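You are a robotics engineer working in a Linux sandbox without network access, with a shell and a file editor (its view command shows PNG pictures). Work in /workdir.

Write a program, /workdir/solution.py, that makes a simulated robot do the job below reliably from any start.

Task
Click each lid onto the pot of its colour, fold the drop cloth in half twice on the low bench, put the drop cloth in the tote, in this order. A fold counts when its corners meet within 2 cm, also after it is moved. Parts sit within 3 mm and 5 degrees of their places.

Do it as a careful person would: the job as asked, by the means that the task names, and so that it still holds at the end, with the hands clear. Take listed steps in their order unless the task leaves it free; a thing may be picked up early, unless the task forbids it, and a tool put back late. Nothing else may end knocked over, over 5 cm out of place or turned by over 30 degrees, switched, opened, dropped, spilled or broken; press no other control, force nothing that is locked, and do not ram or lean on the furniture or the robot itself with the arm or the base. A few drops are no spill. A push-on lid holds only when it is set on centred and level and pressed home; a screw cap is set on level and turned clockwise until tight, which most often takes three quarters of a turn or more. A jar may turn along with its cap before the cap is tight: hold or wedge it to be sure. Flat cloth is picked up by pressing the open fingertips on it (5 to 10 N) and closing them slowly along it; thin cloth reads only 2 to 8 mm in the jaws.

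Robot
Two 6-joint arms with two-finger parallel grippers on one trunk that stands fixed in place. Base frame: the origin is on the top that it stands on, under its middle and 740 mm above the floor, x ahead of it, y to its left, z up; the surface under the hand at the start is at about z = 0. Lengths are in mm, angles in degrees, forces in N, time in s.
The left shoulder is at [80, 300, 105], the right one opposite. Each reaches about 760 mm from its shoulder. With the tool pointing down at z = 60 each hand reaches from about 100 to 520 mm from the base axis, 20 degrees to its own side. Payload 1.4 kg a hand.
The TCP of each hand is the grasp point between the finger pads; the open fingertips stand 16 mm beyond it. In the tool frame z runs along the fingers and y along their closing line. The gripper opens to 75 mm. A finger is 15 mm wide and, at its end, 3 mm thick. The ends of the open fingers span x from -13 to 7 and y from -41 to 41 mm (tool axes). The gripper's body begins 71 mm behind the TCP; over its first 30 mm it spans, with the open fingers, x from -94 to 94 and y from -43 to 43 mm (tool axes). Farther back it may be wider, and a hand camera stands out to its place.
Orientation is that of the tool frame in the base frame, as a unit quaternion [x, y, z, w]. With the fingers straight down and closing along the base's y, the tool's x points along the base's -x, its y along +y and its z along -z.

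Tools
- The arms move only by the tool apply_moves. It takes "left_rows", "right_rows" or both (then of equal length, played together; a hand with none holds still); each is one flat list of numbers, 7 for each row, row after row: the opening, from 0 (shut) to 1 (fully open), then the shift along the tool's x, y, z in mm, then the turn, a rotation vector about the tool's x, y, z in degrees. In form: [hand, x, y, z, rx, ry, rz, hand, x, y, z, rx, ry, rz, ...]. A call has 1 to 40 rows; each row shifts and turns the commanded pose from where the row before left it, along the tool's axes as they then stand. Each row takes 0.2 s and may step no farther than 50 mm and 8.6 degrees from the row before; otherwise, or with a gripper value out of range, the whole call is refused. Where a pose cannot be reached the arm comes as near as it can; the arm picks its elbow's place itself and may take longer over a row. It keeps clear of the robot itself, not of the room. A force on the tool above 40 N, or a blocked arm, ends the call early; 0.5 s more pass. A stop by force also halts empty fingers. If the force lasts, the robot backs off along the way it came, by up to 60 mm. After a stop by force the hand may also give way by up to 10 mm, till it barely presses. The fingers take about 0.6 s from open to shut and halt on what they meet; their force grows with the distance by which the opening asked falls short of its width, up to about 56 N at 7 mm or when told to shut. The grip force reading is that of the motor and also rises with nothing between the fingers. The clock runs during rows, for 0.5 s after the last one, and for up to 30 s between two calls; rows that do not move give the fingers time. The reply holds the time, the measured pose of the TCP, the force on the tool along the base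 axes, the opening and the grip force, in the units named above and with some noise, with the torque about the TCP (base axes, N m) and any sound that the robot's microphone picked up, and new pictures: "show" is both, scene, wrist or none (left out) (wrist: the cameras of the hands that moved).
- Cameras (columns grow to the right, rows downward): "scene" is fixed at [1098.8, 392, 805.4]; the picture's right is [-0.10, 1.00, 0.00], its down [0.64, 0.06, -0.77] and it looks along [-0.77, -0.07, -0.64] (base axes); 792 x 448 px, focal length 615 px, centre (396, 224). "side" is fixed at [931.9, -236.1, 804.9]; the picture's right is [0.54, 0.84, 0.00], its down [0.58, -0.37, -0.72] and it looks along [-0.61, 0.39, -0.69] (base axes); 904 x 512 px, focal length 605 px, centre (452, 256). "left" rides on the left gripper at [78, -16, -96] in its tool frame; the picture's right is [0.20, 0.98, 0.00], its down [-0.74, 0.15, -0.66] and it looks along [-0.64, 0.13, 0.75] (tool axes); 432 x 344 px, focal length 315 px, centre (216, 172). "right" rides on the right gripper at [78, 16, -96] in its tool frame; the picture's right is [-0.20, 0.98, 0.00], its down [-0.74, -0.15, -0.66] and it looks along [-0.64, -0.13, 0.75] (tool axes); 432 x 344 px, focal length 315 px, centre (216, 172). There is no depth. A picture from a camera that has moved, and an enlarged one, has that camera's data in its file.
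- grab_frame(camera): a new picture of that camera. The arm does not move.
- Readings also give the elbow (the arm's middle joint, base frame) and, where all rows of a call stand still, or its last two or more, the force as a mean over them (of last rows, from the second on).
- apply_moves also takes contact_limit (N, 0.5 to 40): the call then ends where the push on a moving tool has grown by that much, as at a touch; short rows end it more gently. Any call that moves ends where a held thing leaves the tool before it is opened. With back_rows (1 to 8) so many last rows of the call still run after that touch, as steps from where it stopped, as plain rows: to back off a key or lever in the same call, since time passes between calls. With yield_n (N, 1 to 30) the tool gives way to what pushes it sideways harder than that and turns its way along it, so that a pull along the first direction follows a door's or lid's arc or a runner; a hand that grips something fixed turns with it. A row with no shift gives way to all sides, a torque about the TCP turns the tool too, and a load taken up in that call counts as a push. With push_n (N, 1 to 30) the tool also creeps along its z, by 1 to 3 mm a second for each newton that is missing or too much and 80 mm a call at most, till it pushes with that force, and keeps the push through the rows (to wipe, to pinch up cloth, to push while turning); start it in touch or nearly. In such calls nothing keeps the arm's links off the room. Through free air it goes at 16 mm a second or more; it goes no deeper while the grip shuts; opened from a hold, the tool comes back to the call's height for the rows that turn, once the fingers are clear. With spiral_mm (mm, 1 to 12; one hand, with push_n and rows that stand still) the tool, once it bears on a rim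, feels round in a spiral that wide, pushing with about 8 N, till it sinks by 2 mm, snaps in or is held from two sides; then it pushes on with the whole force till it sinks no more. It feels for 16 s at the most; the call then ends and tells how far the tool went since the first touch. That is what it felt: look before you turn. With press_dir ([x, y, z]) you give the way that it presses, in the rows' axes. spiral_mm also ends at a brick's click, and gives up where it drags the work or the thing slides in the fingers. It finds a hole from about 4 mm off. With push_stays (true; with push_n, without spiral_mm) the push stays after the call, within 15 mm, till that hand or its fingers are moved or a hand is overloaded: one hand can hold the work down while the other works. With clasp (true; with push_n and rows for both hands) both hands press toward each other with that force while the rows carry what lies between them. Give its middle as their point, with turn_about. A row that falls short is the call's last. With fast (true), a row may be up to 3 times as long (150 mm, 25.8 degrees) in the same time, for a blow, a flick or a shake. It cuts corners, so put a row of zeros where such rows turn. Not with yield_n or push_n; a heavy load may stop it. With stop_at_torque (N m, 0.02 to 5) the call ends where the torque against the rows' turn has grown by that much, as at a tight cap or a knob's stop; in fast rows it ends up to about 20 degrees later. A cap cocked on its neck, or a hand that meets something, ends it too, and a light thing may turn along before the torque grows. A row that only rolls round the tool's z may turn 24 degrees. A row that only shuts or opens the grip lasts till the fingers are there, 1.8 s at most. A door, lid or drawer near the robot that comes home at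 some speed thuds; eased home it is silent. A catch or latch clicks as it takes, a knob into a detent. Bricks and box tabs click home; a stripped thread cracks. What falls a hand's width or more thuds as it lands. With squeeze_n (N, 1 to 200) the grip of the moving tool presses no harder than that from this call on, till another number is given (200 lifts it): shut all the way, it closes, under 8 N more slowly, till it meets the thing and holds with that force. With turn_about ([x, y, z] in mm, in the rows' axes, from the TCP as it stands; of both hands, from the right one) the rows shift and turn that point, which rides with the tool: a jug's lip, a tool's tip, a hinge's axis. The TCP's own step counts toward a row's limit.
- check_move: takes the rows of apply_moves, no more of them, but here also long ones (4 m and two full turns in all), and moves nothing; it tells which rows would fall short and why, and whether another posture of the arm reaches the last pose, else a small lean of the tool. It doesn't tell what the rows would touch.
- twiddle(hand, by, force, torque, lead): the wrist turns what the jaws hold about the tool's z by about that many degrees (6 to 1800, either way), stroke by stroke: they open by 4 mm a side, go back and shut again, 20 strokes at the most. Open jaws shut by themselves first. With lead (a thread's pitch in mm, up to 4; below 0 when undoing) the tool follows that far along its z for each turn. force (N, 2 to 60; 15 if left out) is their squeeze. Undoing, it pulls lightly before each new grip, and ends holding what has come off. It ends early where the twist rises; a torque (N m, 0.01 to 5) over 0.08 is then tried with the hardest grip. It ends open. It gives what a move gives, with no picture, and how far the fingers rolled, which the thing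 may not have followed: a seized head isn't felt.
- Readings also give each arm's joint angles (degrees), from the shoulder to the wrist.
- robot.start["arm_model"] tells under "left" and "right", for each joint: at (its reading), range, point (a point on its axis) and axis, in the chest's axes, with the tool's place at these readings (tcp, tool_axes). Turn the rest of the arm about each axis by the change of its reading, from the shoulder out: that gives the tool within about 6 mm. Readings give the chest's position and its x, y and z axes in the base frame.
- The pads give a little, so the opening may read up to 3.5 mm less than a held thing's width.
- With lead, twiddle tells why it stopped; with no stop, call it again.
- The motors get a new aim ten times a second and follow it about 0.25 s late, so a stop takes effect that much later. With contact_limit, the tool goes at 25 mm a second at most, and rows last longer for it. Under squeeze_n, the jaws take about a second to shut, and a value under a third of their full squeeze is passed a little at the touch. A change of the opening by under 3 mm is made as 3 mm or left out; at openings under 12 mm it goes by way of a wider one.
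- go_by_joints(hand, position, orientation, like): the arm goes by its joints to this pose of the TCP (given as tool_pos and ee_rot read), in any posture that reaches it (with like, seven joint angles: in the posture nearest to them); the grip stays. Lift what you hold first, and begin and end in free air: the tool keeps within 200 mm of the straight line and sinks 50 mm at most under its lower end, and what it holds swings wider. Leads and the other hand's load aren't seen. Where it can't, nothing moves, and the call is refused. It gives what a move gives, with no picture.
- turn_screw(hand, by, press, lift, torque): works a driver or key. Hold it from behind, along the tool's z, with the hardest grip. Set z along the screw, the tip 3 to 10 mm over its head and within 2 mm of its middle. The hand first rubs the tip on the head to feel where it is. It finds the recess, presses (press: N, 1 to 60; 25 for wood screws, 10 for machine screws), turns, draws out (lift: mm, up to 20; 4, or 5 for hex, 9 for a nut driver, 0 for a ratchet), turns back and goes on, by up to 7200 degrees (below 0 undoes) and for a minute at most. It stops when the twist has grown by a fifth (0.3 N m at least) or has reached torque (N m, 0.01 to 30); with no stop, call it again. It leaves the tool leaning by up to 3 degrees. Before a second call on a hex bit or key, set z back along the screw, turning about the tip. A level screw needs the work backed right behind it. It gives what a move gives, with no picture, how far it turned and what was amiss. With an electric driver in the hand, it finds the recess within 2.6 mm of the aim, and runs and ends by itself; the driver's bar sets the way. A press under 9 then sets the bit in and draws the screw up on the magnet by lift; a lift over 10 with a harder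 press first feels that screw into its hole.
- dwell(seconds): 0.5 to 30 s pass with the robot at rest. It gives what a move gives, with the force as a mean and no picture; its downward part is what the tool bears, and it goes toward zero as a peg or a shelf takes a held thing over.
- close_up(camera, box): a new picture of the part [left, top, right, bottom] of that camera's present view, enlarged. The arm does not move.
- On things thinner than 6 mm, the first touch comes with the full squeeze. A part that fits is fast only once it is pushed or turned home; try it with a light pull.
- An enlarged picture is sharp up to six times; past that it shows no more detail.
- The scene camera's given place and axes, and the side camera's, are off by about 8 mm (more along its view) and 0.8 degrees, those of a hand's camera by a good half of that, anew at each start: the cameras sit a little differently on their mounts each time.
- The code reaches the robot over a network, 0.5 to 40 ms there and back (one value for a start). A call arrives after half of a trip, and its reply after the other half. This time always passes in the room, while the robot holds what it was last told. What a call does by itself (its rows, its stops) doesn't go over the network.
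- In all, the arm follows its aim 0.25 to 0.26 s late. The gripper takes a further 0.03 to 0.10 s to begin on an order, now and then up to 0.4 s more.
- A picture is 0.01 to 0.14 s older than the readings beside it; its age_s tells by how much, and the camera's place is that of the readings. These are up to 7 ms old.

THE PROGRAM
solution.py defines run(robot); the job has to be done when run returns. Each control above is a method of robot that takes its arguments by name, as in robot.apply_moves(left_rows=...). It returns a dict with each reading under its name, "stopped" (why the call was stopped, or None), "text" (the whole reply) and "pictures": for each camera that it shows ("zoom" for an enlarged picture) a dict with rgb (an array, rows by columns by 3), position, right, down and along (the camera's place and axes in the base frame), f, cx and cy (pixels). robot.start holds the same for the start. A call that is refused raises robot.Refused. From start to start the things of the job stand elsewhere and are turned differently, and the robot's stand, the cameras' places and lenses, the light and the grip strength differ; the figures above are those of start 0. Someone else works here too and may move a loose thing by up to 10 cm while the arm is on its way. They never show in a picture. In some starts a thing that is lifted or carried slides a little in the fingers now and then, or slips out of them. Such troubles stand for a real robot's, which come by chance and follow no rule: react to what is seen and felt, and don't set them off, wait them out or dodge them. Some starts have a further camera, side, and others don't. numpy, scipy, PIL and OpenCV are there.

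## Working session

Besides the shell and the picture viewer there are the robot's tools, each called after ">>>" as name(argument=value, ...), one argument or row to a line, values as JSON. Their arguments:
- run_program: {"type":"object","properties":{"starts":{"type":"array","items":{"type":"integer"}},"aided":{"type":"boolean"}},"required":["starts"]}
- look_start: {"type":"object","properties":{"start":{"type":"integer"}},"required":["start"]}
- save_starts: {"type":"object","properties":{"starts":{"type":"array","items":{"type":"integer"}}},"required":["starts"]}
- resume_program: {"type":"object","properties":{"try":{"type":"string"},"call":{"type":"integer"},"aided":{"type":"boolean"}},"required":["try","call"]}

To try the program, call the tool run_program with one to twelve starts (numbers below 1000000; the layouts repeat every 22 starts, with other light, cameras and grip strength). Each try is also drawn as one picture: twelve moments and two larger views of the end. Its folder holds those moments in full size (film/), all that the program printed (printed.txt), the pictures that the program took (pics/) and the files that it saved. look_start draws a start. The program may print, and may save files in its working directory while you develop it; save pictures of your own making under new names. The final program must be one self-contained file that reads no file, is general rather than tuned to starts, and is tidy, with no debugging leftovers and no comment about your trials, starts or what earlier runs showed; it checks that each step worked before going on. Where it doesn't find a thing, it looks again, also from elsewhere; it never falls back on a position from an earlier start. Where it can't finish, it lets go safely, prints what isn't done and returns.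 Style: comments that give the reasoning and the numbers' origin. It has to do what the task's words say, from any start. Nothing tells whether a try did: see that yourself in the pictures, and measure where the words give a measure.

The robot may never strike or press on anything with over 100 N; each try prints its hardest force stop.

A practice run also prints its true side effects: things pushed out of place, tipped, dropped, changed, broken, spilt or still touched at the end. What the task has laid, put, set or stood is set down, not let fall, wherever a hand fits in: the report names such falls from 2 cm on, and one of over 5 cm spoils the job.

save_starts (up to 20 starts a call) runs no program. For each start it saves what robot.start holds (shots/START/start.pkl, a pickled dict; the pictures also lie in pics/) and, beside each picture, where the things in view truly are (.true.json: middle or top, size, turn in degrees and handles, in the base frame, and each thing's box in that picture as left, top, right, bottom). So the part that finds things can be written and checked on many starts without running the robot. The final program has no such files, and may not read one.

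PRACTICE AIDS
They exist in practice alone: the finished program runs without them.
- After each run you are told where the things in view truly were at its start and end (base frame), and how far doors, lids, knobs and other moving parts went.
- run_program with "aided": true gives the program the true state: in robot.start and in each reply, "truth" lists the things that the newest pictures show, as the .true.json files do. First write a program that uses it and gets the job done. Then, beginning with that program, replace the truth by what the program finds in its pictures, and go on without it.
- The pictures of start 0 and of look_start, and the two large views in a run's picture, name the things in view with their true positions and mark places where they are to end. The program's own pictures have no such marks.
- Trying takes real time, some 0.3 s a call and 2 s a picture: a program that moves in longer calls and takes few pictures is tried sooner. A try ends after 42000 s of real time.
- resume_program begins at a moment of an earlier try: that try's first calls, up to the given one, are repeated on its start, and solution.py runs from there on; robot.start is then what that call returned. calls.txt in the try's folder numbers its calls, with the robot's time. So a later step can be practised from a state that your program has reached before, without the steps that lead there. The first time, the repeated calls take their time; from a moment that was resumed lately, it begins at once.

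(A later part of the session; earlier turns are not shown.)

```bash
cd /workdir; wc -l src/*; cat src/i_fold.py | cut -c1-200 | head -420
```

```text
   336 src/a_core.py
   312 src/b_motion.py
   383 src/c_sight.py
   403 src/d_survey.py
   329 src/e_lids.py
   246 src/f_hands.py
   289 src/g_chart.py
   608 src/h_spread.py
   600 src/i_fold.py
   180 src/j_stow.py
    39 src/z_run.py
  3725 total


# ----------------------------------------------------------------------------
# Folding: the cloth hangs by one edge, its lower half is dragged onto the bench,
# and the hands come back over it to the lower edge.
# ----------------------------------------------------------------------------

HALF_LONG = LENGTH / 2 - 4  # the bend takes up a little
# A hanging edge digs in and rolls under, unless it is dragged for about 100 mm while it barely
# bears on the bench. The hands' way for that: ahead of where the edge comes to lie, and up from
# where it just touches.
DRAG_WAY = ((-85, 8), (115, -52))
# For the second fold the hands lift the far side and so drag the near one toward them, to about
# this far from where the far side lay. There the far hand reaches it.
DRAGGED = 190.0
# The hands' stops, as ahead, in from the side's ends, up and the share of their turn: from where
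# the far side lay, and then from the near one. The arc keeps the cloth taut, or it would crease
# short of its middle. The side itself stays slack, or its hem would stay flopped over.
SIDE_WAY = ((35, 30, 45, 0), (0, 30, 110, 0.1), (-30, 30, 190, 0.25))
ARC_OVER = ((-155, 30, 150, 0.45), (-105, 30, 125, 0.65))
ARC_DOWN = ((-80, 30, 98, 0.85), (-58, 28, 64, 1), (-42, 22, 40, 1))
ARC_END = ((-26, 22, 22, 1),)
# The corners have to meet within 20 mm. For the top one the stack's height takes some of that.
SPREAD_ALLOWED, GAP_ALLOWED = 19.5, 17.0
TWO_LAYERS = 1.75  # they never read less in the jaws, though a single one may read more
PATIENCE = 1700.0  # s on the robot's clock, after which the cloth gets no new attempt


def outline_fits(charts, frames, pairs):
    """For each frame, how many of these pairs of places show cloth and wood, in this order."""
    # 1 is cloth, -1 wood, 0 unseen.
    evidence = np.clip(sum(2 * chart.cloth - chart.seen for chart in charts), -1, 1)
    return sum(np.maximum(np.minimum(charts[0].at(evidence, frames(*inner)),
                                     -charts[0].at(evidence, frames(*outer))), 0)
               for inner, outer in pairs)


def fit_edge(charts, frame, width):
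    """The frame near this one whose open edge and sides part cloth from wood best, or None."""
    ahead, across, skew = grid(np.arange(-100, 171, 5), np.arange(-70, 71, 5), np.arange(-32, 33, 2) * DEG)
    frames = Frames(frame(ahead, width / 2 + across), frame.yaw + skew, frame.side)
    frames.origin = frames(0, -width / 2)
    if not charts:
        return None
    pairs = [((7, at), (-7, at)) for at in np.linspace(10, width - 10, 20)]
    pairs += [((at, side + way), (at, side - way)) for at in np.linspace(10, 100, 7)
              for side, way in ((0, 7), (width, -7))]
    fits = outline_fits(charts, frames, pairs)
    fits -= np.abs(across) / 60  # with no side in view, the cloth is where it was meant to be
    near = fits > fits.max() - 1
    note('fit', fits.max(), near.sum(), frames.origin[near].mean(0), frames.origin[near].std(0), frames.yaw[near].mean() / DEG)
    if fits.max() < 8:
        return None
    return Frames(frames.origin[near].mean(0), frames.yaw[near].mean(), frame.side)


class Folder(Spreader):
    # A frame's origin is the far hand's corner of an edge; the rest of the cloth lies ahead.

    def inward(self, arm, frame):
        """The bisector of the edge's corner on this arm's side."""
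        return frame.yaw + (1 if arm is self.far else -1) * frame.side * np.pi / 4

    def corner_of(self, arm, frame, width):
        return Corner(frame(0, width * (arm is self.near)), self.inward(arm, frame))

    def frame_of(self, corners):
        """The frame whose edge runs between these two corners, and that edge's length."""
        far, near, side = corners[self.far].place, corners[self.near].place, self.near.side
        return Frames(at_height(far, 0), heading(near - far) - side * np.pi / 2, side), norm(near - far)

    def side_of(self, frame):
        """The frame of the far side of the cloth that is folded once."""
        return Frames(frame(HALF_LONG), frame.yaw + frame.side * np.pi / 2, frame.side)

    def fence(self, arm, frame, span):
        """The way from this hand to the other one on an edge."""
        return frame(0, span if arm is self.far else -span) - frame(0)

    def strain_at_corner(self, arm, frames, width, pinch, **options):
        corner = self.corner_of(arm, frames, width)
        return self.strain_at_bench(arm, pinch.place(corner), corner.inward + pinch.yaw, spread=15,
                                    opening=pinch.opening, alone=True, **options)[0]

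    def strain_at_edge(self, frames):
        return sum(self.strain_at_corner(arm, frames, WIDTH, nip(1, frames.side), both_ways=True,
                                         fence=self.fence(arm, frames, SHORT)) for arm in self.arms)

    def strain_at_end(self, frames):
        """At the end of the second fold the far arm is stretched and its wrist wound up, and the
        near arm is cramped."""
        side = self.side_of(frames)
        far, near = ((side(DRAGGED - 17, across) - arm.base)[..., :2]
                     for arm, across in ((self.far, 17), (self.near, HALF_LONG - 17)))
        roll = np.abs(wrap(heading(far) - frames.yaw + frames.side * np.pi / 4)) / DEG
        return (shortfall(-norm(far), -600, -750) / 8 + shortfall(norm(near), 260, 195) / 8
                + shortfall(-roll, -100, -150) / 4)

    def strain_of_both_folds(self, frames):
        side = self.side_of(frames)
        return self.strain_at_edge(frames) + self.strain_at_end(frames) + sum(
            self.strain_at_corner(arm, side, HALF_LONG, nip(2, -side.side)) for arm in self.arms)

    def plan_fold(self):
        """The frame in which the cloth's lower edge is to lie."""
        def lying(f):
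            # No finger comes to the fold's near end, so that may lie right at the bench's edge.
            rooms = [np.min([self.room(f(ahead, share * WIDTH), 45 * share) for share in np.linspace(0, 1, 4)], 0)
                     for ahead in (DRAG_WAY[0][0], -10, LENGTH / 4, LENGTH / 2)]
            return self.strain_at_end(f) + shortfall(rooms[0], 30, -5) / 5 + sum(
                shortfall(room, 50, 12) / 5 + shortfall(room, 25, 12) for room in rooms[1:])

        def holding(f):
            # If it must be, a hand begins its drag a little late.
            return sum(self.strain_aloft(arm, f(0.54 * LONG, across, 0.45 * LONG))
                       + np.minimum(*(self.strain_aloft(arm, f(DRAG_WAY[0][0] + late, across, LONG - 20)) + late / 2
                                      for late in (0, 30)))
                       for arm, across in ((self.far, 22), (self.near, WIDTH - 22)))

        def folding(f):
            return sum(self.strain_of_both_folds(Frames(f(ahead), f.yaw, f.side))
                       for ahead in (-10, 15)) / 2 - self.strain_at_end(f)

        return cheapest(self.frames(np.arange(-45, 46, 5), 10), lying, holding, folding)

    def carry_edge(self, frame, width, span, stops, sags=(0, 0), **options):
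        """Takes the held edge through these places (ahead, up); each hand lower by its sag."""
        ways = {arm: [frame(ahead, (width + side * span) / 2, up - sag) for ahead, up in stops]
                for arm, side, sag in zip((self.far, self.near), (-1, 1), sags)}
        self.carry(ways, **options)

    def look_back(self, arm, frame, width):
        """The hand turns about its fingertips till its camera sees the lower edge."""
        yaw, lean, swing = grid(np.arange(60, 151, 10), np.arange(-30, 46, 10), np.arange(-45, 46, 10))
        inward = np.sign(self.inward(arm, frame) - frame.yaw)
        tools = tool_axes(frame.yaw + inward * yaw * DEG, lean * DEG, swing * DEG)
        q, mount = arm.for_tip(arm.tip, tools), self.mounts[arm]
        edge = frame(*grid(np.array([-40, 20, 80]), np.linspace(-30, width + 30, 9)))
        seen = (edge - arm.tip) @ tools @ mount.tool.T + mount.tcp + mount.tool @ TIP
        # The shut fingers hide a wedge below their tips.
        across, down = np.moveaxis(mount.pixel(seen) - mount.pixel(mount.tcp + mount.tool @ TIP), -1, 0)
        share = (mount.shows(seen, 8) & (np.abs(across) > 0.6 * down + 15)).mean(1)
        cost = (30 * (1 - share) + yaw / 30 + np.hypot(lean, swing) / 20
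                + shortfall(arm.room_in_joints(q) / DEG, 12, 5)
                + shortfall(self.gap_between(arm, q), 40, 20) / 4)
        best = cost.argmin()
        note('look back', arm.name, cost[best], share[best], yaw[best], lean[best], swing[best])
        if np.isfinite(cost[best]) and share[best] > 0.15:
            _, axes = pose_line(arm.pose, (arm.pose[0], tools[best]))
            path = arm.for_tip(arm.tip, axes)
            self.follow({arm: path if arm.room_in_joints(path).min() > 0 else joint_line(arm.q, q[best])})
            return self.hand_shot(arm)
        return None

    def lay_lower_half(self, frame, width, span, hang, sags, wishes):
        """Gives the frame in which the lower edge has come to lie, if it shows."""
        (back, high), (ahead, low) = DRAG_WAY
        self.carry_edge(frame, width, span, [(back, hang + 30)], sags, wishes=wishes, speed=180,
                        rest=2, ease=GENTLY)
        see(self, 'hang')
        for stops in ([(back + 3, hang + high), (ahead, hang + low), (0.55 * hang, 0.5 * hang)],
                      [(0.38 * hang, 0.28 * hang)]):
            self.carry_edge(frame, width, span, stops, sags, speed=130)
            shots = [self.look_back(arm, frame, width) for arm in (self.far, self.near)]
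            laid = fit_edge([self.chart(shot, frame(50, width / 2), width / 2 + 130, 2.5)
                             for shot in shots if shot], frame, width)
            if laid:
                break
        see(self, 'half')
        return laid

    def chart_below(self, arm, corner, half, jutting):
        """The view of a corner from a hand that holds cloth inward of it, jutting out of the jaws."""
        chart = self.chart(self.hand_shot(arm), corner.place, half, 0.9)
        chart.hide(arm.tip - jutting * along(corner.inward), along(corner.inward))
        return chart

    def leaves_layer(self, arm, corner):
        """Raises a pinch, inward so that it draws at nothing, and tells whether cloth still lies there."""
        inward = along(corner.inward)
        self.carry({arm: [arm.tip + 30 * UP + 45 * inward]}, speed=80)
        chart = self.chart_below(arm, corner, 70, 28)
        offsets = chart.places - corner.place
        wedge = offsets @ inward > np.abs(offsets @ np.cross(UP, inward)) - 8
        note('behind', chart.cloth[wedge].sum() * chart.step ** 2, 'of', chart.seen[wedge].sum())
        see(self, 'raised', arm, corner, False)
        return chart.cloth[wedge].sum() * chart.step ** 2 > 100

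    def approach_stack(self, arm, corner, pinch, **options):
        """Brings the open fingers over a corner that lies about there. Gives it as seen, and
        their attitude."""
        for _ in range(4):
            tool, chart = self.approach(arm, corner, pinch, **options)
            seen = chart.stack(corner, 40)
            if seen and norm(seen.place - corner.place) < 25:
                chart.anchor(seen, corner.top)
                return seen, tool
            if not seen:
                self.set_jaws({arm: JAW})
                shot = self.look_at(arm, corner.place, corner.inward, self.drapes(50))
                seen = shot and self.chart(shot, corner.place, 170).stack(corner, 105)
            corner = seen or corner
        raise Trouble("a corner of the cloth is not in sight")

    def take_stack(self, arm, corner, pinch, leave=None, **options):
        """Pinches a stack's corner, and checks that a layer is left there or none, if told which.
        Gives the corner as seen."""
        ease = 0.0
        for tilt, deeper in pinch.tries:
            variant = pinch.altered(tilt - ease, deeper)
            corner, tool = self.approach_stack(arm, corner, variant, **options)
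            if not self.close_on(arm, corner, variant, tool):
                ease += 2.5 * (leave is False)  # the inner fingertip may have floated
                continue
            tip = arm.tip
            if leave is None or leave == (arm.opening < TWO_LAYERS or self.leaves_layer(arm, corner)):
                return corner
            self.carry({arm: [at_height(tip, 18), at_height(tip, 7)]}, speed=50, rest=1)
            self.let_go([arm], 45)
            self.pat({arm: corner})
            ease += 4.5 if leave else -0.5
        raise Trouble("a corner of the cloth is not to be had")

    def find_lower_corners(self, frame, width, span):
        """The hands creep back toward the lower edge till their cameras have its corners from
        close by. The held edge stays slack; taut, its hem would flop over and dig in."""
        found = {}
        for ahead, up in ((75, 50), (50, 35), (35, 25)):
            self.carry_edge(frame, width, span - 16, [(ahead, up)], speed=80)
            shifts = []
            for arm in self.arms:
                expected = self.corner_of(arm, frame, width)
                corner = self.chart_below(arm, expected, 115, 8).stack(expected, 45 if found else 70)
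                note('lower', arm.name, expected.place, corner)
                if corner:
                    shifts.append(corner.place - expected.place)
                if corner and corner.hemmed:
                    found[arm] = corner
            if shifts:
                frame = Frames(frame.origin + np.mean(shifts, 0), frame.yaw, frame.side)
        return found

    def span_of(self, width):
        """The hands' distance when they hold an edge of this width."""
        return width - sum(arm.hold.inset[0] for arm in self.arms)

    def double_over(self, frame, width, strain, both_ways=False):
        """Brings the held edge over the lower one. Gives that one's corners, if they lie flat
        and where the strain of what follows is low."""
        arms, span, hang = (self.far, self.near), self.span_of(width), LONG - 11
        wishes = {arm: self.plan_touch(arm, frame(25, (width + side * span) / 2),
                                       self.inward(arm, frame) + arm.hold.yaw, alone=True, both_ways=both_ways,
                                       fence=self.fence(arm, frame, span))
                  for arm, side in zip(arms, (-1, 1))}
        aimed, missed, least = frame, [], strain(frame)[0]
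        sags = np.zeros(2)  # how much lower each hand must go
        for attempt in range(7):
            if self.near.tip[2] < 300:
                self.carry_edge(aimed, width, span - 15, [(60, 120), (130, 0.75 * hang), (20, hang + 30)],
                                wishes=wishes, speed=180)
            laid = self.lay_lower_half(aimed, width, span, hang, sags, wishes) or frame
            if max(norm(laid(0, at) - frame(0, at)) for at in (0, width)) < 50 + 10 * attempt:
                # Held cloth hangs straight down, so the hands must stay lower than they are
                # ahead, or the bend rolls too far.
                stops = [(0.5 * hang, 0.45 * hang), (0.3 * hang, 0.26 * hang)]
                self.carry_edge(laid, width, span - 16, stops[int(laid.measure(self.near.tip)[0] < 0.4 * hang):],
                                speed=130)
                lower = self.find_lower_corners(laid, width, span)
                missed += [arm for arm in arms if arm not in lower]
                if max(map(missed.count, arms)) > 1:
                    break
                if len(lower) == 2:
                    laid = self.frame_of(lower)[0]
                    note('strain', strain(laid)[0], 'planned', least)
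                    if strain(laid)[0] < least + 10 * (1 + attempt):
                        return lower
            # A side that hangs short touches late, and so lands too far ahead.
            ahead, across = np.transpose([frame.measure(laid(0, at)) - [0, at] for at in (0, width)])
            note('laid', ahead, across, 'sags', sags)
            # It lands 2 mm farther back for each mm of sag, and a tilt swings it sideways.
            change = np.clip(sags + 0.45 * ahead, -45, 85) - sags
            sags = sags + change
            aimed = Frames(aimed(0, -across.mean() - 1.5 * (change[0] - change[1])), frame.yaw, frame.side)
        # Either that hold is twisted after all, or the corner below it has a lasting crease.
        max(arms, key=missed.count).hold.fit = False
        return None

    def change_ends(self, lower):
        """The hands put their worn holds down and nip the lower corners. Gives their distance."""
        frame, width = self.frame_of(lower)
        self.carry_edge(frame, width, self.span_of(width), [(130, 80), (145, 30)], speed=130)
        self.let_go(self.arms, 45)
        see(self, 'put')
        self.pat(lower)
        taken = {arm: self.take_stack(arm, lower[arm], nip(1, frame.side), spread=15, both_ways=True,
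                                      fence=self.fence(arm, frame, width - 20))
                 for arm in (self.far, self.near)}
        for arm in self.arms:
            arm.hold.neat = arm.hold.fit = True
        see(self, 'nipped')
        return self.frame_of(taken)[1]

    def lower_onto(self, lower, layers, shift=0.0, drawn=True):
        """Brings the held corners down on these, or so far beside them. If the held cloth may have
        drawn the lower one along, its corners are sought anew. Gives them."""
        def tips(up):
            return {arm: c.place + shift + turn(2, c.inward) @ arm.hold.inset + (up + layers) * UP + self.floor
                    for arm, c in lower.items()}

        self.carry({arm: [tip] for arm, tip in tips(16).items()}, speed=50, rest=1)
        note('before', [lower[arm].place for arm in lower])
        if drawn:
            lower = {arm: self.chart_below(arm, corner, 80, 8).stack(corner, 14) or corner
                     for arm, corner in lower.items()}
        self.carry({arm: [tip] for arm, tip in tips(7).items()}, speed=50, rest=1)
        for arm, tip in tips(5).items():
            self.settle(arm, tip, 2, 3)
            note('placed', arm.name, arm.tip - tip, 'yaw off', wrap(yaw_of(arm.pose[1]) - lower[arm].inward - arm.hold.yaw) / DEG, 'inset', arm.hold.inset, 'lower', lower[arm])
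            see(self, 'placed', arm, lower[arm])
        return lower

    def pat(self, corners):
        """A pinch leaves its corner curled up. The hands stroke it outward and down."""
        def move(speed, *stops):
            self.carry({arm: [c.place + self.floor + inset * along(c.inward) + up * UP for inset, up in stops]
                        for arm, c in corners.items()}, speed=speed, rest=1)

        self.set_jaws({arm: 14 for arm in corners}, 2)
        move(90, (46, 40), (44, 19))
        move(40, (20, 10), (14, 3))
        for arm in corners:
            self.bear(arm, -6 * UP)
            note('pat', arm.name, (arm.tip - corners[arm].place) @ turn(2, corners[arm].inward), self.reply[arm.name + '_force'])
            self.bear(arm, 0 * UP, 2)
        move(90, (12, 20), (20, 45))
        self.set_jaws({arm: 45 for arm in corners})

    # -- checking the corners ---------------------------------------------------

    def measure_stack(self, arm, corner, layers):
        """A stack's corner as seen from above, with its top layer's if that shows."""
        self.set_jaws({arm: JAW})
        for distance, reach in ((220, 45), (340, 110), (220, 45)):
            shot = self.look_at(arm, corner.place + 20 * along(corner.inward), corner.inward,
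                                self.drapes(35), distance)
            seen = shot and self.chart(shot, corner.place, reach + 80).stack(corner, reach)
            corner = seen or corner
            if seen and distance < 300:
                shot = self.enlarge(shot, box_corners(corner.place + 35 * along(corner.inward), [70, 70, 5]))
                chart = self.chart(shot, corner.place, 110, 0.5, layers * LAYER - 1)
                corner = chart.stack(corner, 15) or corner
                corner.top, corner.tips = chart.top_corner(corner), chart.tips(corner)
                corner.under, corner.height = corner.under[:0], 2 + 1.3 * layers
                see(self, 'measured %s' % (None if corner.top is None else corner.top @ turn(2, corner.inward)), arm, corner, False)
                return corner
        return Corner(corner.place, corner.inward)

    def look_over(self, arm, lower, layers):
        """Measures a corner that has just been laid on the lower one. The hand still stands about as
        it did when it saw that one, so its camera tells where the covered corners lie."""
        chart = self.chart(self.hand_shot(arm), lower.place, 100, 0.6, 2 + 1.3 * layers)
        seen = chart.stack(lower, 40) or Corner(lower.place, lower.inward)
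        see(self, 'over %s' % ((seen.place - lower.place) @ turn(2, lower.inward)), arm, lower, False)
        stack = self.measure_stack(arm, seen, layers)
        chart.anchor(seen, stack.top)
        stack.under = lower.place + lower.known - seen.place
        note('gap', arm.name, stack.gap, 'spread', stack.spread, 'known', ((stack.known - (0 if stack.top is None else stack.top)) @ turn(2, stack.inward))[:, :2].round().astype(int).tolist())
        return stack

    def lay_again(self, stacks):
        """Takes the top layer off by its corners, far enough for the fold to roll either way,
        and brings it back. Gives the lower corners."""
        frame, width = self.frame_of(stacks)
        for arm in (self.far, self.near):
            self.take_stack(arm, stacks[arm], skim(frame.side, stacks[arm]), leave=True, spread=15,
                            both_ways=True, fence=self.fence(arm, frame, width - 20))
        span = self.span_of(width)
        self.carry_edge(frame, width, span - 16, [(70, 45), (260, 185), (235, 210), (140, 120)], speed=130)
        lower = self.find_lower_corners(frame, width, span)
        if len(lower) < 2:
            raise Trouble("the cloth's lower edge does not lie flat")
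        return lower

    def begin_anew(self, why):
        """Gives up an attempt that has gone badly, if there is time for some more."""
        if self.reply["clock"] < 0.7 * PATIENCE:
            raise Trouble(why)

    def fold_once(self):
        """Gives the two pairs of open corners."""
        if self.stowed:
            self.take_out()
        frame = self.plan_fold()
        for _ in range(3):
            self.take_short_edge()
            save(self, 'short')
            lower = self.double_over(frame, WIDTH, self.strain_at_edge, both_ways=True)
            if lower:
                width = self.change_ends(lower)
                save(self, 'nipped', width=width, frame=frame)
                lower = self.double_over(frame, width, self.strain_of_both_folds)
            if lower:
                break
        else:
            raise Trouble("the cloth's lower edge does not lie flat")
        return self.match_corners(lower)

    def match_corners(self, lower):
        """A corner unfolds a little differently each time it is let go, so the top layer is laid
        again till both corners meet closely; that leaves room for the errors still to come."""
        for allowed in (13.5, 14, 15, 16):
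            lower = self.lower_onto(lower, 2)
            self.let_go(self.arms, 45)
            self.pat(lower)
            stacks = {arm: self.look_over(arm, lower[arm], 2) for arm in self.arms}
            see(self, 'patted')
            if max(stack.gap for stack in stacks.values()) < allowed:
                break
            if allowed < 16:
                lower = self.lay_again(stacks)
```

```bash
cd /workdir; sed -n 420,600p src/i_fold.py | cut -c1-200
```

```text
                lower = self.lay_again(stacks)
        else:
            self.begin_anew("the cloth's corners do not meet")
        self.among(self.drapes(50), lambda: self.park(stacks[self.far].place[None], [self.far]))
        save(self, 'once', lower=stacks)
        return stacks

    # -- the second fold ------------------------------------------------------

    def upright(self, arm, tip, yaw, last, beside=None, fence=None):
        """The posture for the fingertips at this place and about this yaw that tilts the hand
        least, and keeps off the other arm's posture or behind a fence."""
        off, tilt, way = grid(np.arange(-45, 46, 15), np.arange(0, 61, 6), np.arange(0, 360, 20))
        tools = (from_rotvec(np.cross(along(way * DEG), UP) * tilt[:, None] * DEG)
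                 @ tool_axes(yaw + off * DEG))
        # Out of reach, the hand stays short of the place.
        for short in (0, 15, 30, 45, 60):
            q = arm.for_tip(tip - short * unit(at_height(tip - arm.base, 0)), tools)
            cost = (np.abs(off) / 5 + tilt / 8 + shortfall(arm.room_in_joints(q) / DEG, 14, 5) / 2
                    + np.nan_to_num(norm(q - last)) / (30 * DEG))
            if fence is not None:
                cost += shortfall(norm(fence) - self.bulge(arm, tools, fence, 10), 90, 40) / 8
            good = np.isfinite(cost)
            q, cost = q[good], cost[good]
            if good.any():
                cost += shortfall(self.clearance(arm, q, 30, touch=30), 20, 5) / 3
                if beside is not None:
                    cost += shortfall(self.gap_between(arm, q, beside), 35, 5) / 3
            if np.isfinite(cost).any():
                return q[cost.argmin()]
        raise Trouble(f"the {arm.name} hand finds no room over the cloth")

    def turn_over(self, side, stops, speed=100):
        """Takes the held side through its stops: the far and the near hand's places, and how much
        of the turn is done. A nip stays untwisted if its hand makes a quarter turn on the way."""
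        far, near = self.far, self.near
        postures = {arm: [arm.q] for arm in (far, near)}
        for far_tip, near_tip, turned in stops:
            yaws = {arm: self.inward(arm, side) + 2 * turned * (side.yaw - self.inward(arm, side))
                    - side.side * np.pi / 2 for arm in postures}
            postures[far].append(self.upright(far, far_tip, yaws[far], postures[far][-1],
                                              fence=near_tip - far_tip))
            postures[near].append(self.upright(near, near_tip, yaws[near], postures[near][-1],
                                               beside=postures[far][-1]))
        paths = {arm: through(postures[arm], 10) for arm in postures}
        note('turn', stops[-1], 'gap', self.gap_between(far, paths[far], paths[near]).min(), [np.arccos(-a.forward(paths[a][9::10])[1][:, 2, 2]) / DEG for a in paths])
        if not self.follow(paths, speed, rest=1):
            raise Trouble(f"the cloth was not carried through: {self.stop}")

    def turn_side(self, side, stops):
        """The same for stops that are given from the side's frame."""
        self.turn_over(side, [(side(ahead, inset, up), side(ahead, HALF_LONG - inset, up), turned)
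                              for ahead, inset, up, turned in stops])

    def take_side(self, side, stack):
        """Nips the far side's two corners: the open ones first, since the other pinch draws at
        the cloth and could part them. Gives the side's frame as seen."""
        far, near, pinch = self.far, self.near, nip(2, -side.side)
        corners = {arm: self.corner_of(arm, side, HALF_LONG) for arm in self.arms}
        between = nip(2, -side.side, stack.pair.mean(0) - 2 * along(stack.inward))
        seen = self.take_stack(near, corners[near], between, leave=False, spread=15)
        corners[far].place += seen.place - corners[near].place
        corners[near], place = seen, pinch.place(corners[far])
        tool = self.plan_touch(far, place, corners[far].inward + pinch.yaw, spread=25,
                               opening=pinch.opening, alone=True)
        aside = self.upright(near, between.place(seen) + 14 * UP, yaw_of(near.pose[1]), near.q,
                             beside=far.for_tip(place + 20 * UP, tool))
        self.follow({near: joint_line(near.q, aside)}, 80)
        corners[far] = self.take_stack(far, corners[far], pinch, spread=25)
        side, width = self.frame_of(corners)
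        return Frames(side(0, (width - HALF_LONG) / 2), side.yaw, side.side)

    def find_stacks(self, side):
        """The hands creep down their arc while their cameras find the lower side's corners."""
        edge, found = Frames(side(DRAGGED), side.yaw + np.pi, -side.side), {}
        for stop in ARC_DOWN:
            self.turn_side(Frames(edge.origin, side.yaw, side.side), [stop])
            for arm in self.arms:
                expected = self.corner_of(arm, edge, HALF_LONG)
                seen = self.chart(self.hand_shot(arm), expected.place, 110, 1.0).stack(expected, 45)
                if seen:
                    found[arm] = seen
            if found:
                edge.origin = edge.origin + np.mean([
                    corner.place - self.corner_of(arm, edge, HALF_LONG).place for arm, corner in found.items()], 0)
            see(self, 'creep')
        return {arm: found.get(arm) or self.corner_of(arm, edge, HALF_LONG) for arm in self.arms}

    def fold_again(self, stacks):
        """Gives the corners of the side where the two halves meet."""
        side = self.take_side(self.side_of(self.frame_of(stacks)[0]), stacks[self.far])
        see(self, 'side')
        self.turn_side(side, SIDE_WAY)
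        see(self, 'dragged')
        self.turn_side(Frames(side(DRAGGED), side.yaw, side.side), ARC_OVER)
        lower = self.find_stacks(side)
        lower[self.near].under = stacks[self.near].pair
        stack = self.end_fold(lower)
        see(self, 'laid')
        save(self, 'twice', lower={**lower, self.near: stack})
        lower[self.near] = self.match_stack(self.near, stack)[0]
        return lower

    def end_fold(self, lower):
        """Lays the held side on this one. Gives the stack of the open corners."""
        far, near = self.far, self.near
        # The open corners matter most, so the hands go by them.
        edge, width = self.frame_of(lower)
        edge.origin = edge(0, width - HALF_LONG)
        self.turn_side(edge, ARC_END)
        # The far hand lets go first, so that the side is never taut between the two.
        far.wish = far.pose[1]
        self.carry({far: [edge(-20, 20, 14)]}, speed=50, rest=1)
        self.lift_off([far])
        self.carry({far: [at_height(far.tip, 110)]})
        self.among(self.drapes(50), lambda: self.park(lower[far].place[None], [far]))
        self.follow({near: joint_line(near.q, self.upright(near, near.tip, yaw_of(near.pose[1]), near.q))}, 80)
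        near.wish = near.pose[1]
        if near.opening < TWO_LAYERS:
            self.begin_anew("a corner of the cloth has slipped out of the fingers")
        near.hold.inset[1] *= -1  # the nip has turned over
        corner = self.chart_below(near, lower[near], 80, 8).stack(lower[near], 20) or lower[near]
        corner = self.lower_onto({near: corner}, 5, corner.under.mean(0))[near]
        self.lift_off([near])
        see(self, 'let', near, corner)
        self.pat({near: corner})
        return self.look_over(near, corner, 4)

    def look_under(self, arm, stack):
        """Folds the held top of a stack back. Gives the corner of the rest, if there is one."""
        inward, apex = along(stack.inward), stack.place + self.floor
        self.carry({arm: [arm.tip + 20 * inward + 30 * UP, apex + 90 * inward + 55 * UP]}, speed=80, rest=1)
        shot = self.enlarge(self.hand_shot(arm), box_corners(apex + 25 * inward, [60, 60, 5]))
        chart = self.chart(shot, apex, 110, 0.5, LAYER)
        chart.hide(arm.tip - 8 * inward, inward)
        rest = chart.stack(stack, 30)
        if rest:
            rest.top, rest.tips = chart.top_corner(rest), chart.tips(rest)
            # The covered corners cannot lie outside the outline.
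            covered = (stack.place + stack.under[:2] - rest.place) @ rest.edges.T
            rest.under = (covered - covered.min(0, initial=0)) @ rest.edges
            note('rest spread', rest.spread, 'known', (rest.known @ turn(2, rest.inward))[:, :2].round().astype(int).tolist())
        see(self, 'under %s' % (None if not rest or rest.top is None else rest.top @ turn(2, rest.inward)), arm, rest or stack, False)
        return rest

    def match_stack(self, arm, stack, spread=np.inf):
        """Lifts the top of the four open corners, checks the spread of the rest, and lays the top
        on their middle, till they all meet. Gives the stack, and whether they do."""
        doubts = 0
        for allowed in np.linspace(GAP_ALLOWED - 3 + 2 * self.stowed, GAP_ALLOWED, 6):
            if spread < SPREAD_ALLOWED and stack.gap < allowed or doubts > 1:
                break
            try:
                seen = self.take_stack(arm, stack, skim(self.near.side, stack, -1.5 * DEG), spread=15, both_ways=True)
            except Trouble:
                spread = spread if doubts else min(spread, stack.spread)
                break
            rest = self.look_under(arm, seen)
            spread = rest.spread if rest else np.inf
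            # Only the top layer can be had by itself, so a loose rest gets just a second look.
            doubts += spread >= SPREAD_ALLOWED
            rest = rest or seen
            shift = (rest.known.min(0) + rest.known.max(0)) / 2
            self.lower_onto({arm: rest}, 4, shift, drawn=False)
            self.let_go([arm], 45)
            self.pat({arm: Corner(rest.place + shift, rest.inward)})
            stack = self.look_over(arm, rest, 4)
            see(self, 'squared')
        meet = spread < SPREAD_ALLOWED and stack.gap < GAP_ALLOWED
        if not meet:
            self.begin_anew("the cloth's corners do not meet")
        return stack, meet

    def lift_off(self, arms):
        """Opens the jaws just enough for the cloth to drop out, and draws the hands straight up."""
        self.set_jaws({arm: 20 for arm in arms}, 2)
        for arm in arms:
            arm.hold = None
            arm.wish = arm.pose[1]
        self.carry({arm: [arm.tip + 45 * UP] for arm in arms}, speed=80)
        self.set_jaws({arm: 45 for arm in arms})
```

```bash
cd /workdir; cat src/g_chart.py | cut -c1-200
```

```text
# ----------------------------------------------------------------------------
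# Seeing the cloth on the bench
# ----------------------------------------------------------------------------

HEM = 9.0  # a dark stitch line runs this far inside each edge


class Corner:
    """A corner of the cloth's outline; inward is the heading of its bisector. So much of each
    edge as blunt tells is missing next to the apex, where the tip is tucked under."""

    def __init__(self, place, inward, blunt=0.0):
        self.place, self.inward, self.blunt = at_height(place, 1.0), inward, blunt
        self.angle = 90 * DEG
        self.straight = 0.0  # the share of the worse edge that lies on a line
        self.hems = np.zeros(2)  # how dark the stitch lines are, right and left
        # In a stack, the ways from the apex to the corners of the top layer, of those that jut out
        # and of those that were covered. A lone corner lies 2 mm inside its outline's apex.
        self.top, self.tips, self.under = None, np.zeros((0, 3)), 2 * along(inward)[None]
        self.height = 1.0  # at which a slanting view has to chart the top layer

    def edge(self, side):
        """The way along the right (-1) or left (1) edge, and the way out over it."""
        way = self.inward + side * self.angle / 2
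        return along(way), along(way + side * np.pi / 2)

    @property
    def edges(self):
        return np.array([self.edge(side)[0] for side in (-1, 1)])

    @property
    def known(self):
        return np.vstack([part for part in (self.under, self.top, self.tips) if part is not None])

    @property
    def pair(self):
        """The ways to the two lowest corners from the apex of their own outline."""
        return self.known[:2] - ((self.known[:2] @ self.edges.T).min(0) - 1.5) @ self.edges

    @property
    def gap(self):
        """How far the top layer's corner lies from the farthest of the others."""
        return np.inf if self.top is None else norm(self.known - self.top).max()

    @property
    def spread(self):
        """How far any two corners lie apart."""
        return max(self.gap, norm(np.diff(self.tips, axis=0)).max(initial=0))

    @property
    def square(self):
        return abs(self.angle - 90 * DEG) < 14 * DEG and self.straight > 0.6

    @property
    def hemmed(self):
        """Only a true corner that lies about flat shows the stitch line along both edges."""
        return self.hems.min() > 0.013

    @property
    def flat(self):
        return self.hemmed and 55 < self.angle / DEG < 117 and self.straight > 0.25

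    @property
    def likely(self):
        """Worth a closer look; from afar the stitches are faint."""
        return self.flat or self.square and (self.hems.min() > 0.005 or self.hems.max() > 0.02)

    def __repr__(self):
        return '%s(%s in %.0f angle %.0f straight %.2f hems %s)' % ('Blunt' if self.blunt else 'Corner', self.place[:2], self.inward / DEG, self.angle / DEG, self.straight, self.hems * 100)


class Chart:
    """A square of the bench as seen from above, drawn from one picture."""

    def __init__(self, shot, centre, half, room, step=1.0, z=1.0, on_blue=False):
        self.shot, self.step = shot, step
        count = len(np.arange(-half, half + 1, step))
        self.places = square_round(centre, half, step, z).reshape(count, count, 3)
        # Things up to the pots' and the tote's height may stand in the line of sight.
        way = shot.place - self.places
        self.seen = shot.sees(self.places)
        for up in (0, 30, 62):
            self.seen &= room(self.places + way * up / way[..., 2:]) > 4
        blur = max(0.6, 0.5 * step / shot.mm_per_pixel(centre))
        rgb = cv2.GaussianBlur(shot.rgb.astype(np.float32), (0, 0), blur)
        red, self.light, blue = (np.log(shot.sample(rgb[..., c], self.places) + 6) for c in range(3))
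        # Cloth that faces up is about 0.25 paler than the wood. The weight of red is the one
        # at which the warm sun and its shadows cancel.
        self.pale = blue - 0.75 * red
        self.pale -= self.level_of_wood()
        if on_blue:
            # Even in deep shade the tote is over twice as blue as it is red.
            self.pale = np.clip(0.11 + 0.4 * (0.7 - blue + red), 0, 0.25)
        self.cloth = np.clip((self.pale - 0.05) / 0.12, 0, 1) * self.seen
        self.bare = self.seen  # where an outline on the bench can be told

    def level_of_wood(self):
        """A plane through the commonest low values; sheen and lens shade tilt it."""
        if self.seen.sum() < 200:
            return 0.0
        offsets = (self.places - self.places.mean((0, 1)))[..., :2] / 100
        terms = np.dstack([offsets, np.ones(self.seen.shape)])
        level = np.percentile(self.pale[self.seen], 30)
        for _ in range(5):
            wood = self.seen & (np.abs(self.pale - level) < 0.08)
            a = terms[wood]
            level = terms @ np.linalg.solve(a.T @ a + np.diag([0.03, 0.03, 1e-6]) * (len(a) + 1),
                                            a.T @ self.pale[wood])
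        return level

    def hide(self, place, way):
        """Leaves out the outline of cloth that hangs from this place and runs this way."""
        passing = self.places + (self.shot.place - self.places) * place[2] / self.shot.place[2]
        self.bare = self.seen & ((passing - place) @ way < 0)
        self.cloth *= self.bare

    def at(self, image, points):
        index = (np.asarray(points) - self.places[0, 0]) / self.step
        return map_coordinates(image, [index[..., 0], index[..., 1]], float, order=1)

    def corner_fits(self, places, headings, lengths):
        """How well right angles at these places, facing these ways, part cloth from wood. An
        edge counts as far as both its sides are in view; 12 mm of it give a fit of 0.7."""
        fits = []
        for way in headings:
            sides = []
            for side in (-1, 1):
                ahead, out = Corner(UP, way).edge(side)
                edge = places[:, None] + lengths[:, None] * ahead
                inner, outer = edge - 3.5 * out, edge + 4 * out
                seen = self.at(self.bare, inner) * self.at(self.bare, outer)
                steps = (self.at(self.cloth, inner) - self.at(self.cloth, outer)) * seen
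                beyond = places[:, None] + np.arange(-9, 4, 4)[:, None] * ahead + 4 * out
                sides.append(steps.sum(1) / (seen.sum(1) + 1.2) - 0.3 * self.at(self.cloth, beyond).mean(1))
            fits.append(np.minimum(*sides))
        return np.array(fits)

    def stack(self, expected, reach):
        """The outline's corner where several layers lie on each other, or None."""
        places = square_round(expected.place, reach, max(1.5, reach / 35), 1.0)
        headings = expected.inward + np.arange(-21, 22, 3) * DEG
        fits = self.corner_fits(places, headings, np.arange(7, 56, 4))
        way, k = np.nonzero(fits > fits.max() - 0.06)
        close = norm(places[k] - places[fits.max(0).argmax()]) < 12
        corner = Corner(places[k[close]].mean(0), headings[way[close]].mean())
        corner.hems = np.array([self.stitches(corner, side) for side in (-1, 1)])
        corner.top, corner.tips, corner.under = expected.top, expected.tips, expected.under
        corner.height = expected.height
        note('stack', fits.max(), corner, 'expected', expected.place)
        return corner if fits.max() > 0.5 else None

    def anchor(self, outline, top):
        """Shifts an outline so that its top layer's corner lies that far from its apex. Where a
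        layer juts out, the apex differs from view to view, but that corner does not."""
        here = None if top is None else self.top_corner(outline)
        note('anchor', None if here is None else (here - top) @ turn(2, outline.inward))
        if here is not None and norm(here - top) < 14:
            outline.place = outline.place + here - top

    def tips(self, outline):
        """The ways from a stack's apex to its outermost points, right and left. A layer that
        juts out has its corner there."""
        cloth = cv2.morphologyEx((self.cloth > 0.5).astype(np.uint8), cv2.MORPH_OPEN, self.disc(1.5))
        offsets = at_height(self.places - outline.place, 0)
        labels = cv2.connectedComponents(cloth * (norm(offsets) < 45))[1]
        offsets = offsets[labels == np.bincount(labels[labels > 0], minlength=1).argmax()]
        return offsets[(offsets @ along(outline.inward + np.array([-25, 25]) * DEG).T).argmin(0)]

    def top_corner(self, outline):
        """The way from a stack's apex to its top layer's corner, or None if that is turned over
        or far off. Of all the dark lines there, its two stitch lines are the innermost."""
        steps = np.arange(0, 95, 0.5)
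        right, left = outline.edges
        apart = max(2.0, 2.2 * self.shot.mm_per_pixel(outline.place))
        fits = []
        for ahead, across in ((right, left), (left, right)):
            points = outline.place + steps[:, None, None] * ahead + steps[:, None] * across
            middle, *sides = (self.at(self.light, points + k * apart * across) for k in (0, -1, 1))
            dark = np.clip((np.minimum(*sides) - middle) / 0.03 - 0.3, 0, 1) * self.at(self.bare, points)
            # How well a wavy line runs on from each place, over the next 20 mm or so.
            fit = np.zeros_like(dark)
            for k in range(len(steps) - 2, -1, -1):
                fit[k] = 0.975 * maximum_filter1d(fit[k + 1], 1 + k % 2 * 2) + 0.025 * dark[k]
            fits.append(fit)
        fit = np.minimum(fits[0], fits[1].T)
        peaks = (fit >= cv2.dilate(fit, np.ones((13, 13)))) & (fit > 0.46)
        note('top fit', fit.max(), fit[peaks] * 100)
        if not peaks.any():
            return None
        # The fit peaks some 2.5 mm short of where the lines meet.
        return (steps[max(np.argwhere(peaks), key=sum)] + 2.5 - HEM) @ [right, left]

    def best_fits(self, apexes, headings, blunt):
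        """The four best corners with their apex in this mask."""
        every = max(1, round((2 + blunt / 20) / self.step))
        places = self.places[::every, ::every][apexes[::every, ::every]]
        fits = self.corner_fits(places, headings, blunt + np.arange(7, 40, 4))
        found = []
        while fits.size and fits.max() > 0.45 and len(found) < 4:
            way, k = np.unravel_index(fits.argmax(), fits.shape)
            found.append(self.refine(Corner(places[k], headings[way], blunt)))
            fits[:, norm(places - places[k]) < 22] = 0
        return found

    def corners(self, near, reach, inward, spread):
        """The corners within reach of a place that face about this way, the best first."""
        cloth = (self.cloth > 0.5).astype(np.uint8)
        rim = cv2.morphologyEx(cloth, cv2.MORPH_GRADIENT, np.ones((5, 5), np.uint8)) > 0
        outside = np.minimum(cv2.distanceTransform(1 - cloth, cv2.DIST_L2, 3), 99) * self.step
        within = self.seen & (norm((self.places - near)[..., :2]) < reach)
        headings = inward + np.arange(-spread, spread + DEG, 8 * DEG)
        found = self.best_fits(within & rim, headings, 0)
        for corner in self.best_fits(within & (outside > 4) & (outside < 24), headings, 22):
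            corner.place += (self.at(outside, corner.place[None]) - 3) * along(corner.inward)
            if corner.flat and corner.square and all(norm(corner.place - other.place) > 25
                                                     for other in found if other.flat):
                found.append(corner)
        return sorted(found, key=lambda c: (c.flat, c.square), reverse=True)

    def refine(self, corner):
        """Lays the corner's two edges on the steepest steps from cloth to wood."""
        lengths = corner.blunt + np.arange(5, 46, 1.5)
        for reach in (6, 3):
            steps = np.arange(-reach - 2, reach + 2.1, 0.5)
            lines, shares = [], []
            for side in (-1, 1):
                ahead, out = corner.edge(side)
                points = corner.place + lengths[:, None, None] * ahead + steps[:, None] * out
                pale = self.at(self.pale, points)
                drop = pale[:, :-6] - pale[:, 6:]
                found = steps[3:-3][drop.argmax(1)]
                seen = self.at(self.seen, points).min(1) > 0.9
                sharp = seen & (drop.max(1) > 0.06)
                weights, line = sharp.astype(float), np.zeros(2)
                terms = np.c_[np.ones(len(lengths)), lengths / 25]
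                for _ in range(4):
                    weighted = terms.T * weights
                    line = np.linalg.solve(weighted @ terms + 0.02 * np.eye(2), weighted @ found)
                    weights = sharp / (1 + (found - terms @ line) ** 2)
                shares.append((weights > 0.35).sum() / max(seen.sum(), 14))
                lines.append((corner.place + line[0] * out, unit(ahead + line[1] / 25 * out)))
            (a, right), (b, left) = lines
            shift = np.linalg.solve(np.c_[right[:2], -left[:2]], (b - a)[:2])[0]
            corner.place, corner.inward = a + shift * right, heading(right + left)
            corner.angle, corner.straight = np.arccos(right @ left), min(shares)
        corner.hems = np.array([self.stitches(corner, side) for side in (-1, 1)])
        return corner

    def stitches(self, corner, side):
        """How much darker than its two sides the best wavy line just inside an edge is."""
        ahead, out = corner.edge(side)
        points = (corner.place + (0.7 * corner.blunt + np.arange(13, 47, 1.5))[:, None, None] * ahead
                  - (HEM + np.arange(-5, 6.1, 0.5))[:, None] * out)
        apart = max(2.0, 2.2 * self.shot.mm_per_pixel(corner.place)) * out
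        middle, *sides = (self.at(self.light, points + k * apart) for k in (0, -1, 1))
        seen = self.at(self.seen, points).min(1) > 0.9
        # Clipped, so that a short, dark crease does not pass for a line.
        sums = np.zeros(points.shape[1])
        for darkness in np.clip(np.minimum(*sides) - middle, -0.02, 0.03)[seen]:
            sums = darkness + maximum_filter1d(sums, 3)
        return sums.max() / max(seen.sum(), 12)

    def disc(self, radius):
        return cv2.getStructuringElement(cv2.MORPH_ELLIPSE, (2 * round(radius / self.step) + 1,) * 2)

    def silhouette(self):
        """Where crumpled cloth hides the wood, and where that can be told. Its shaded sides
        are not pale, but sharp edges enclose them. The wood's grain runs along y."""
        smooth = cv2.GaussianBlur(self.pale, (0, 0), 1.5 / self.step)
        slope_x, slope_y = np.gradient(smooth, self.step)
        slope = np.hypot(0.5 * slope_x, slope_y)
        sure = cv2.erode(self.seen.astype(np.uint8), self.disc(5)) > 0
        grain = np.median(slope[sure]) if sure.any() else 0
        mask = sure & ((slope > max(0.012, 5 * grain)) | (smooth > 0.13))
        mask = cv2.morphologyEx(mask.astype(np.uint8), cv2.MORPH_CLOSE, self.disc(6))
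        mask = cv2.erode(binary_fill_holes(mask).astype(np.uint8), self.disc(2))
        return cv2.morphologyEx(mask, cv2.MORPH_OPEN, self.disc(4)), sure


def cloth_places(charts):
    """The largest patch that most of these charts show as cloth. What stands high above the
    bench falls on other places in each view, and is voted out."""
    masks, sure = np.array([chart.silhouette() for chart in charts]).swapaxes(0, 1)
    cloth = (masks & sure).sum(0) > 0.6 * sure.sum(0)
    labels = cv2.connectedComponents(cv2.dilate(cloth.astype(np.uint8), charts[0].disc(8)))[1]
    largest = np.bincount(labels[cloth], minlength=1).argmax()
    return charts[0].places[cloth & (labels == largest)]
```

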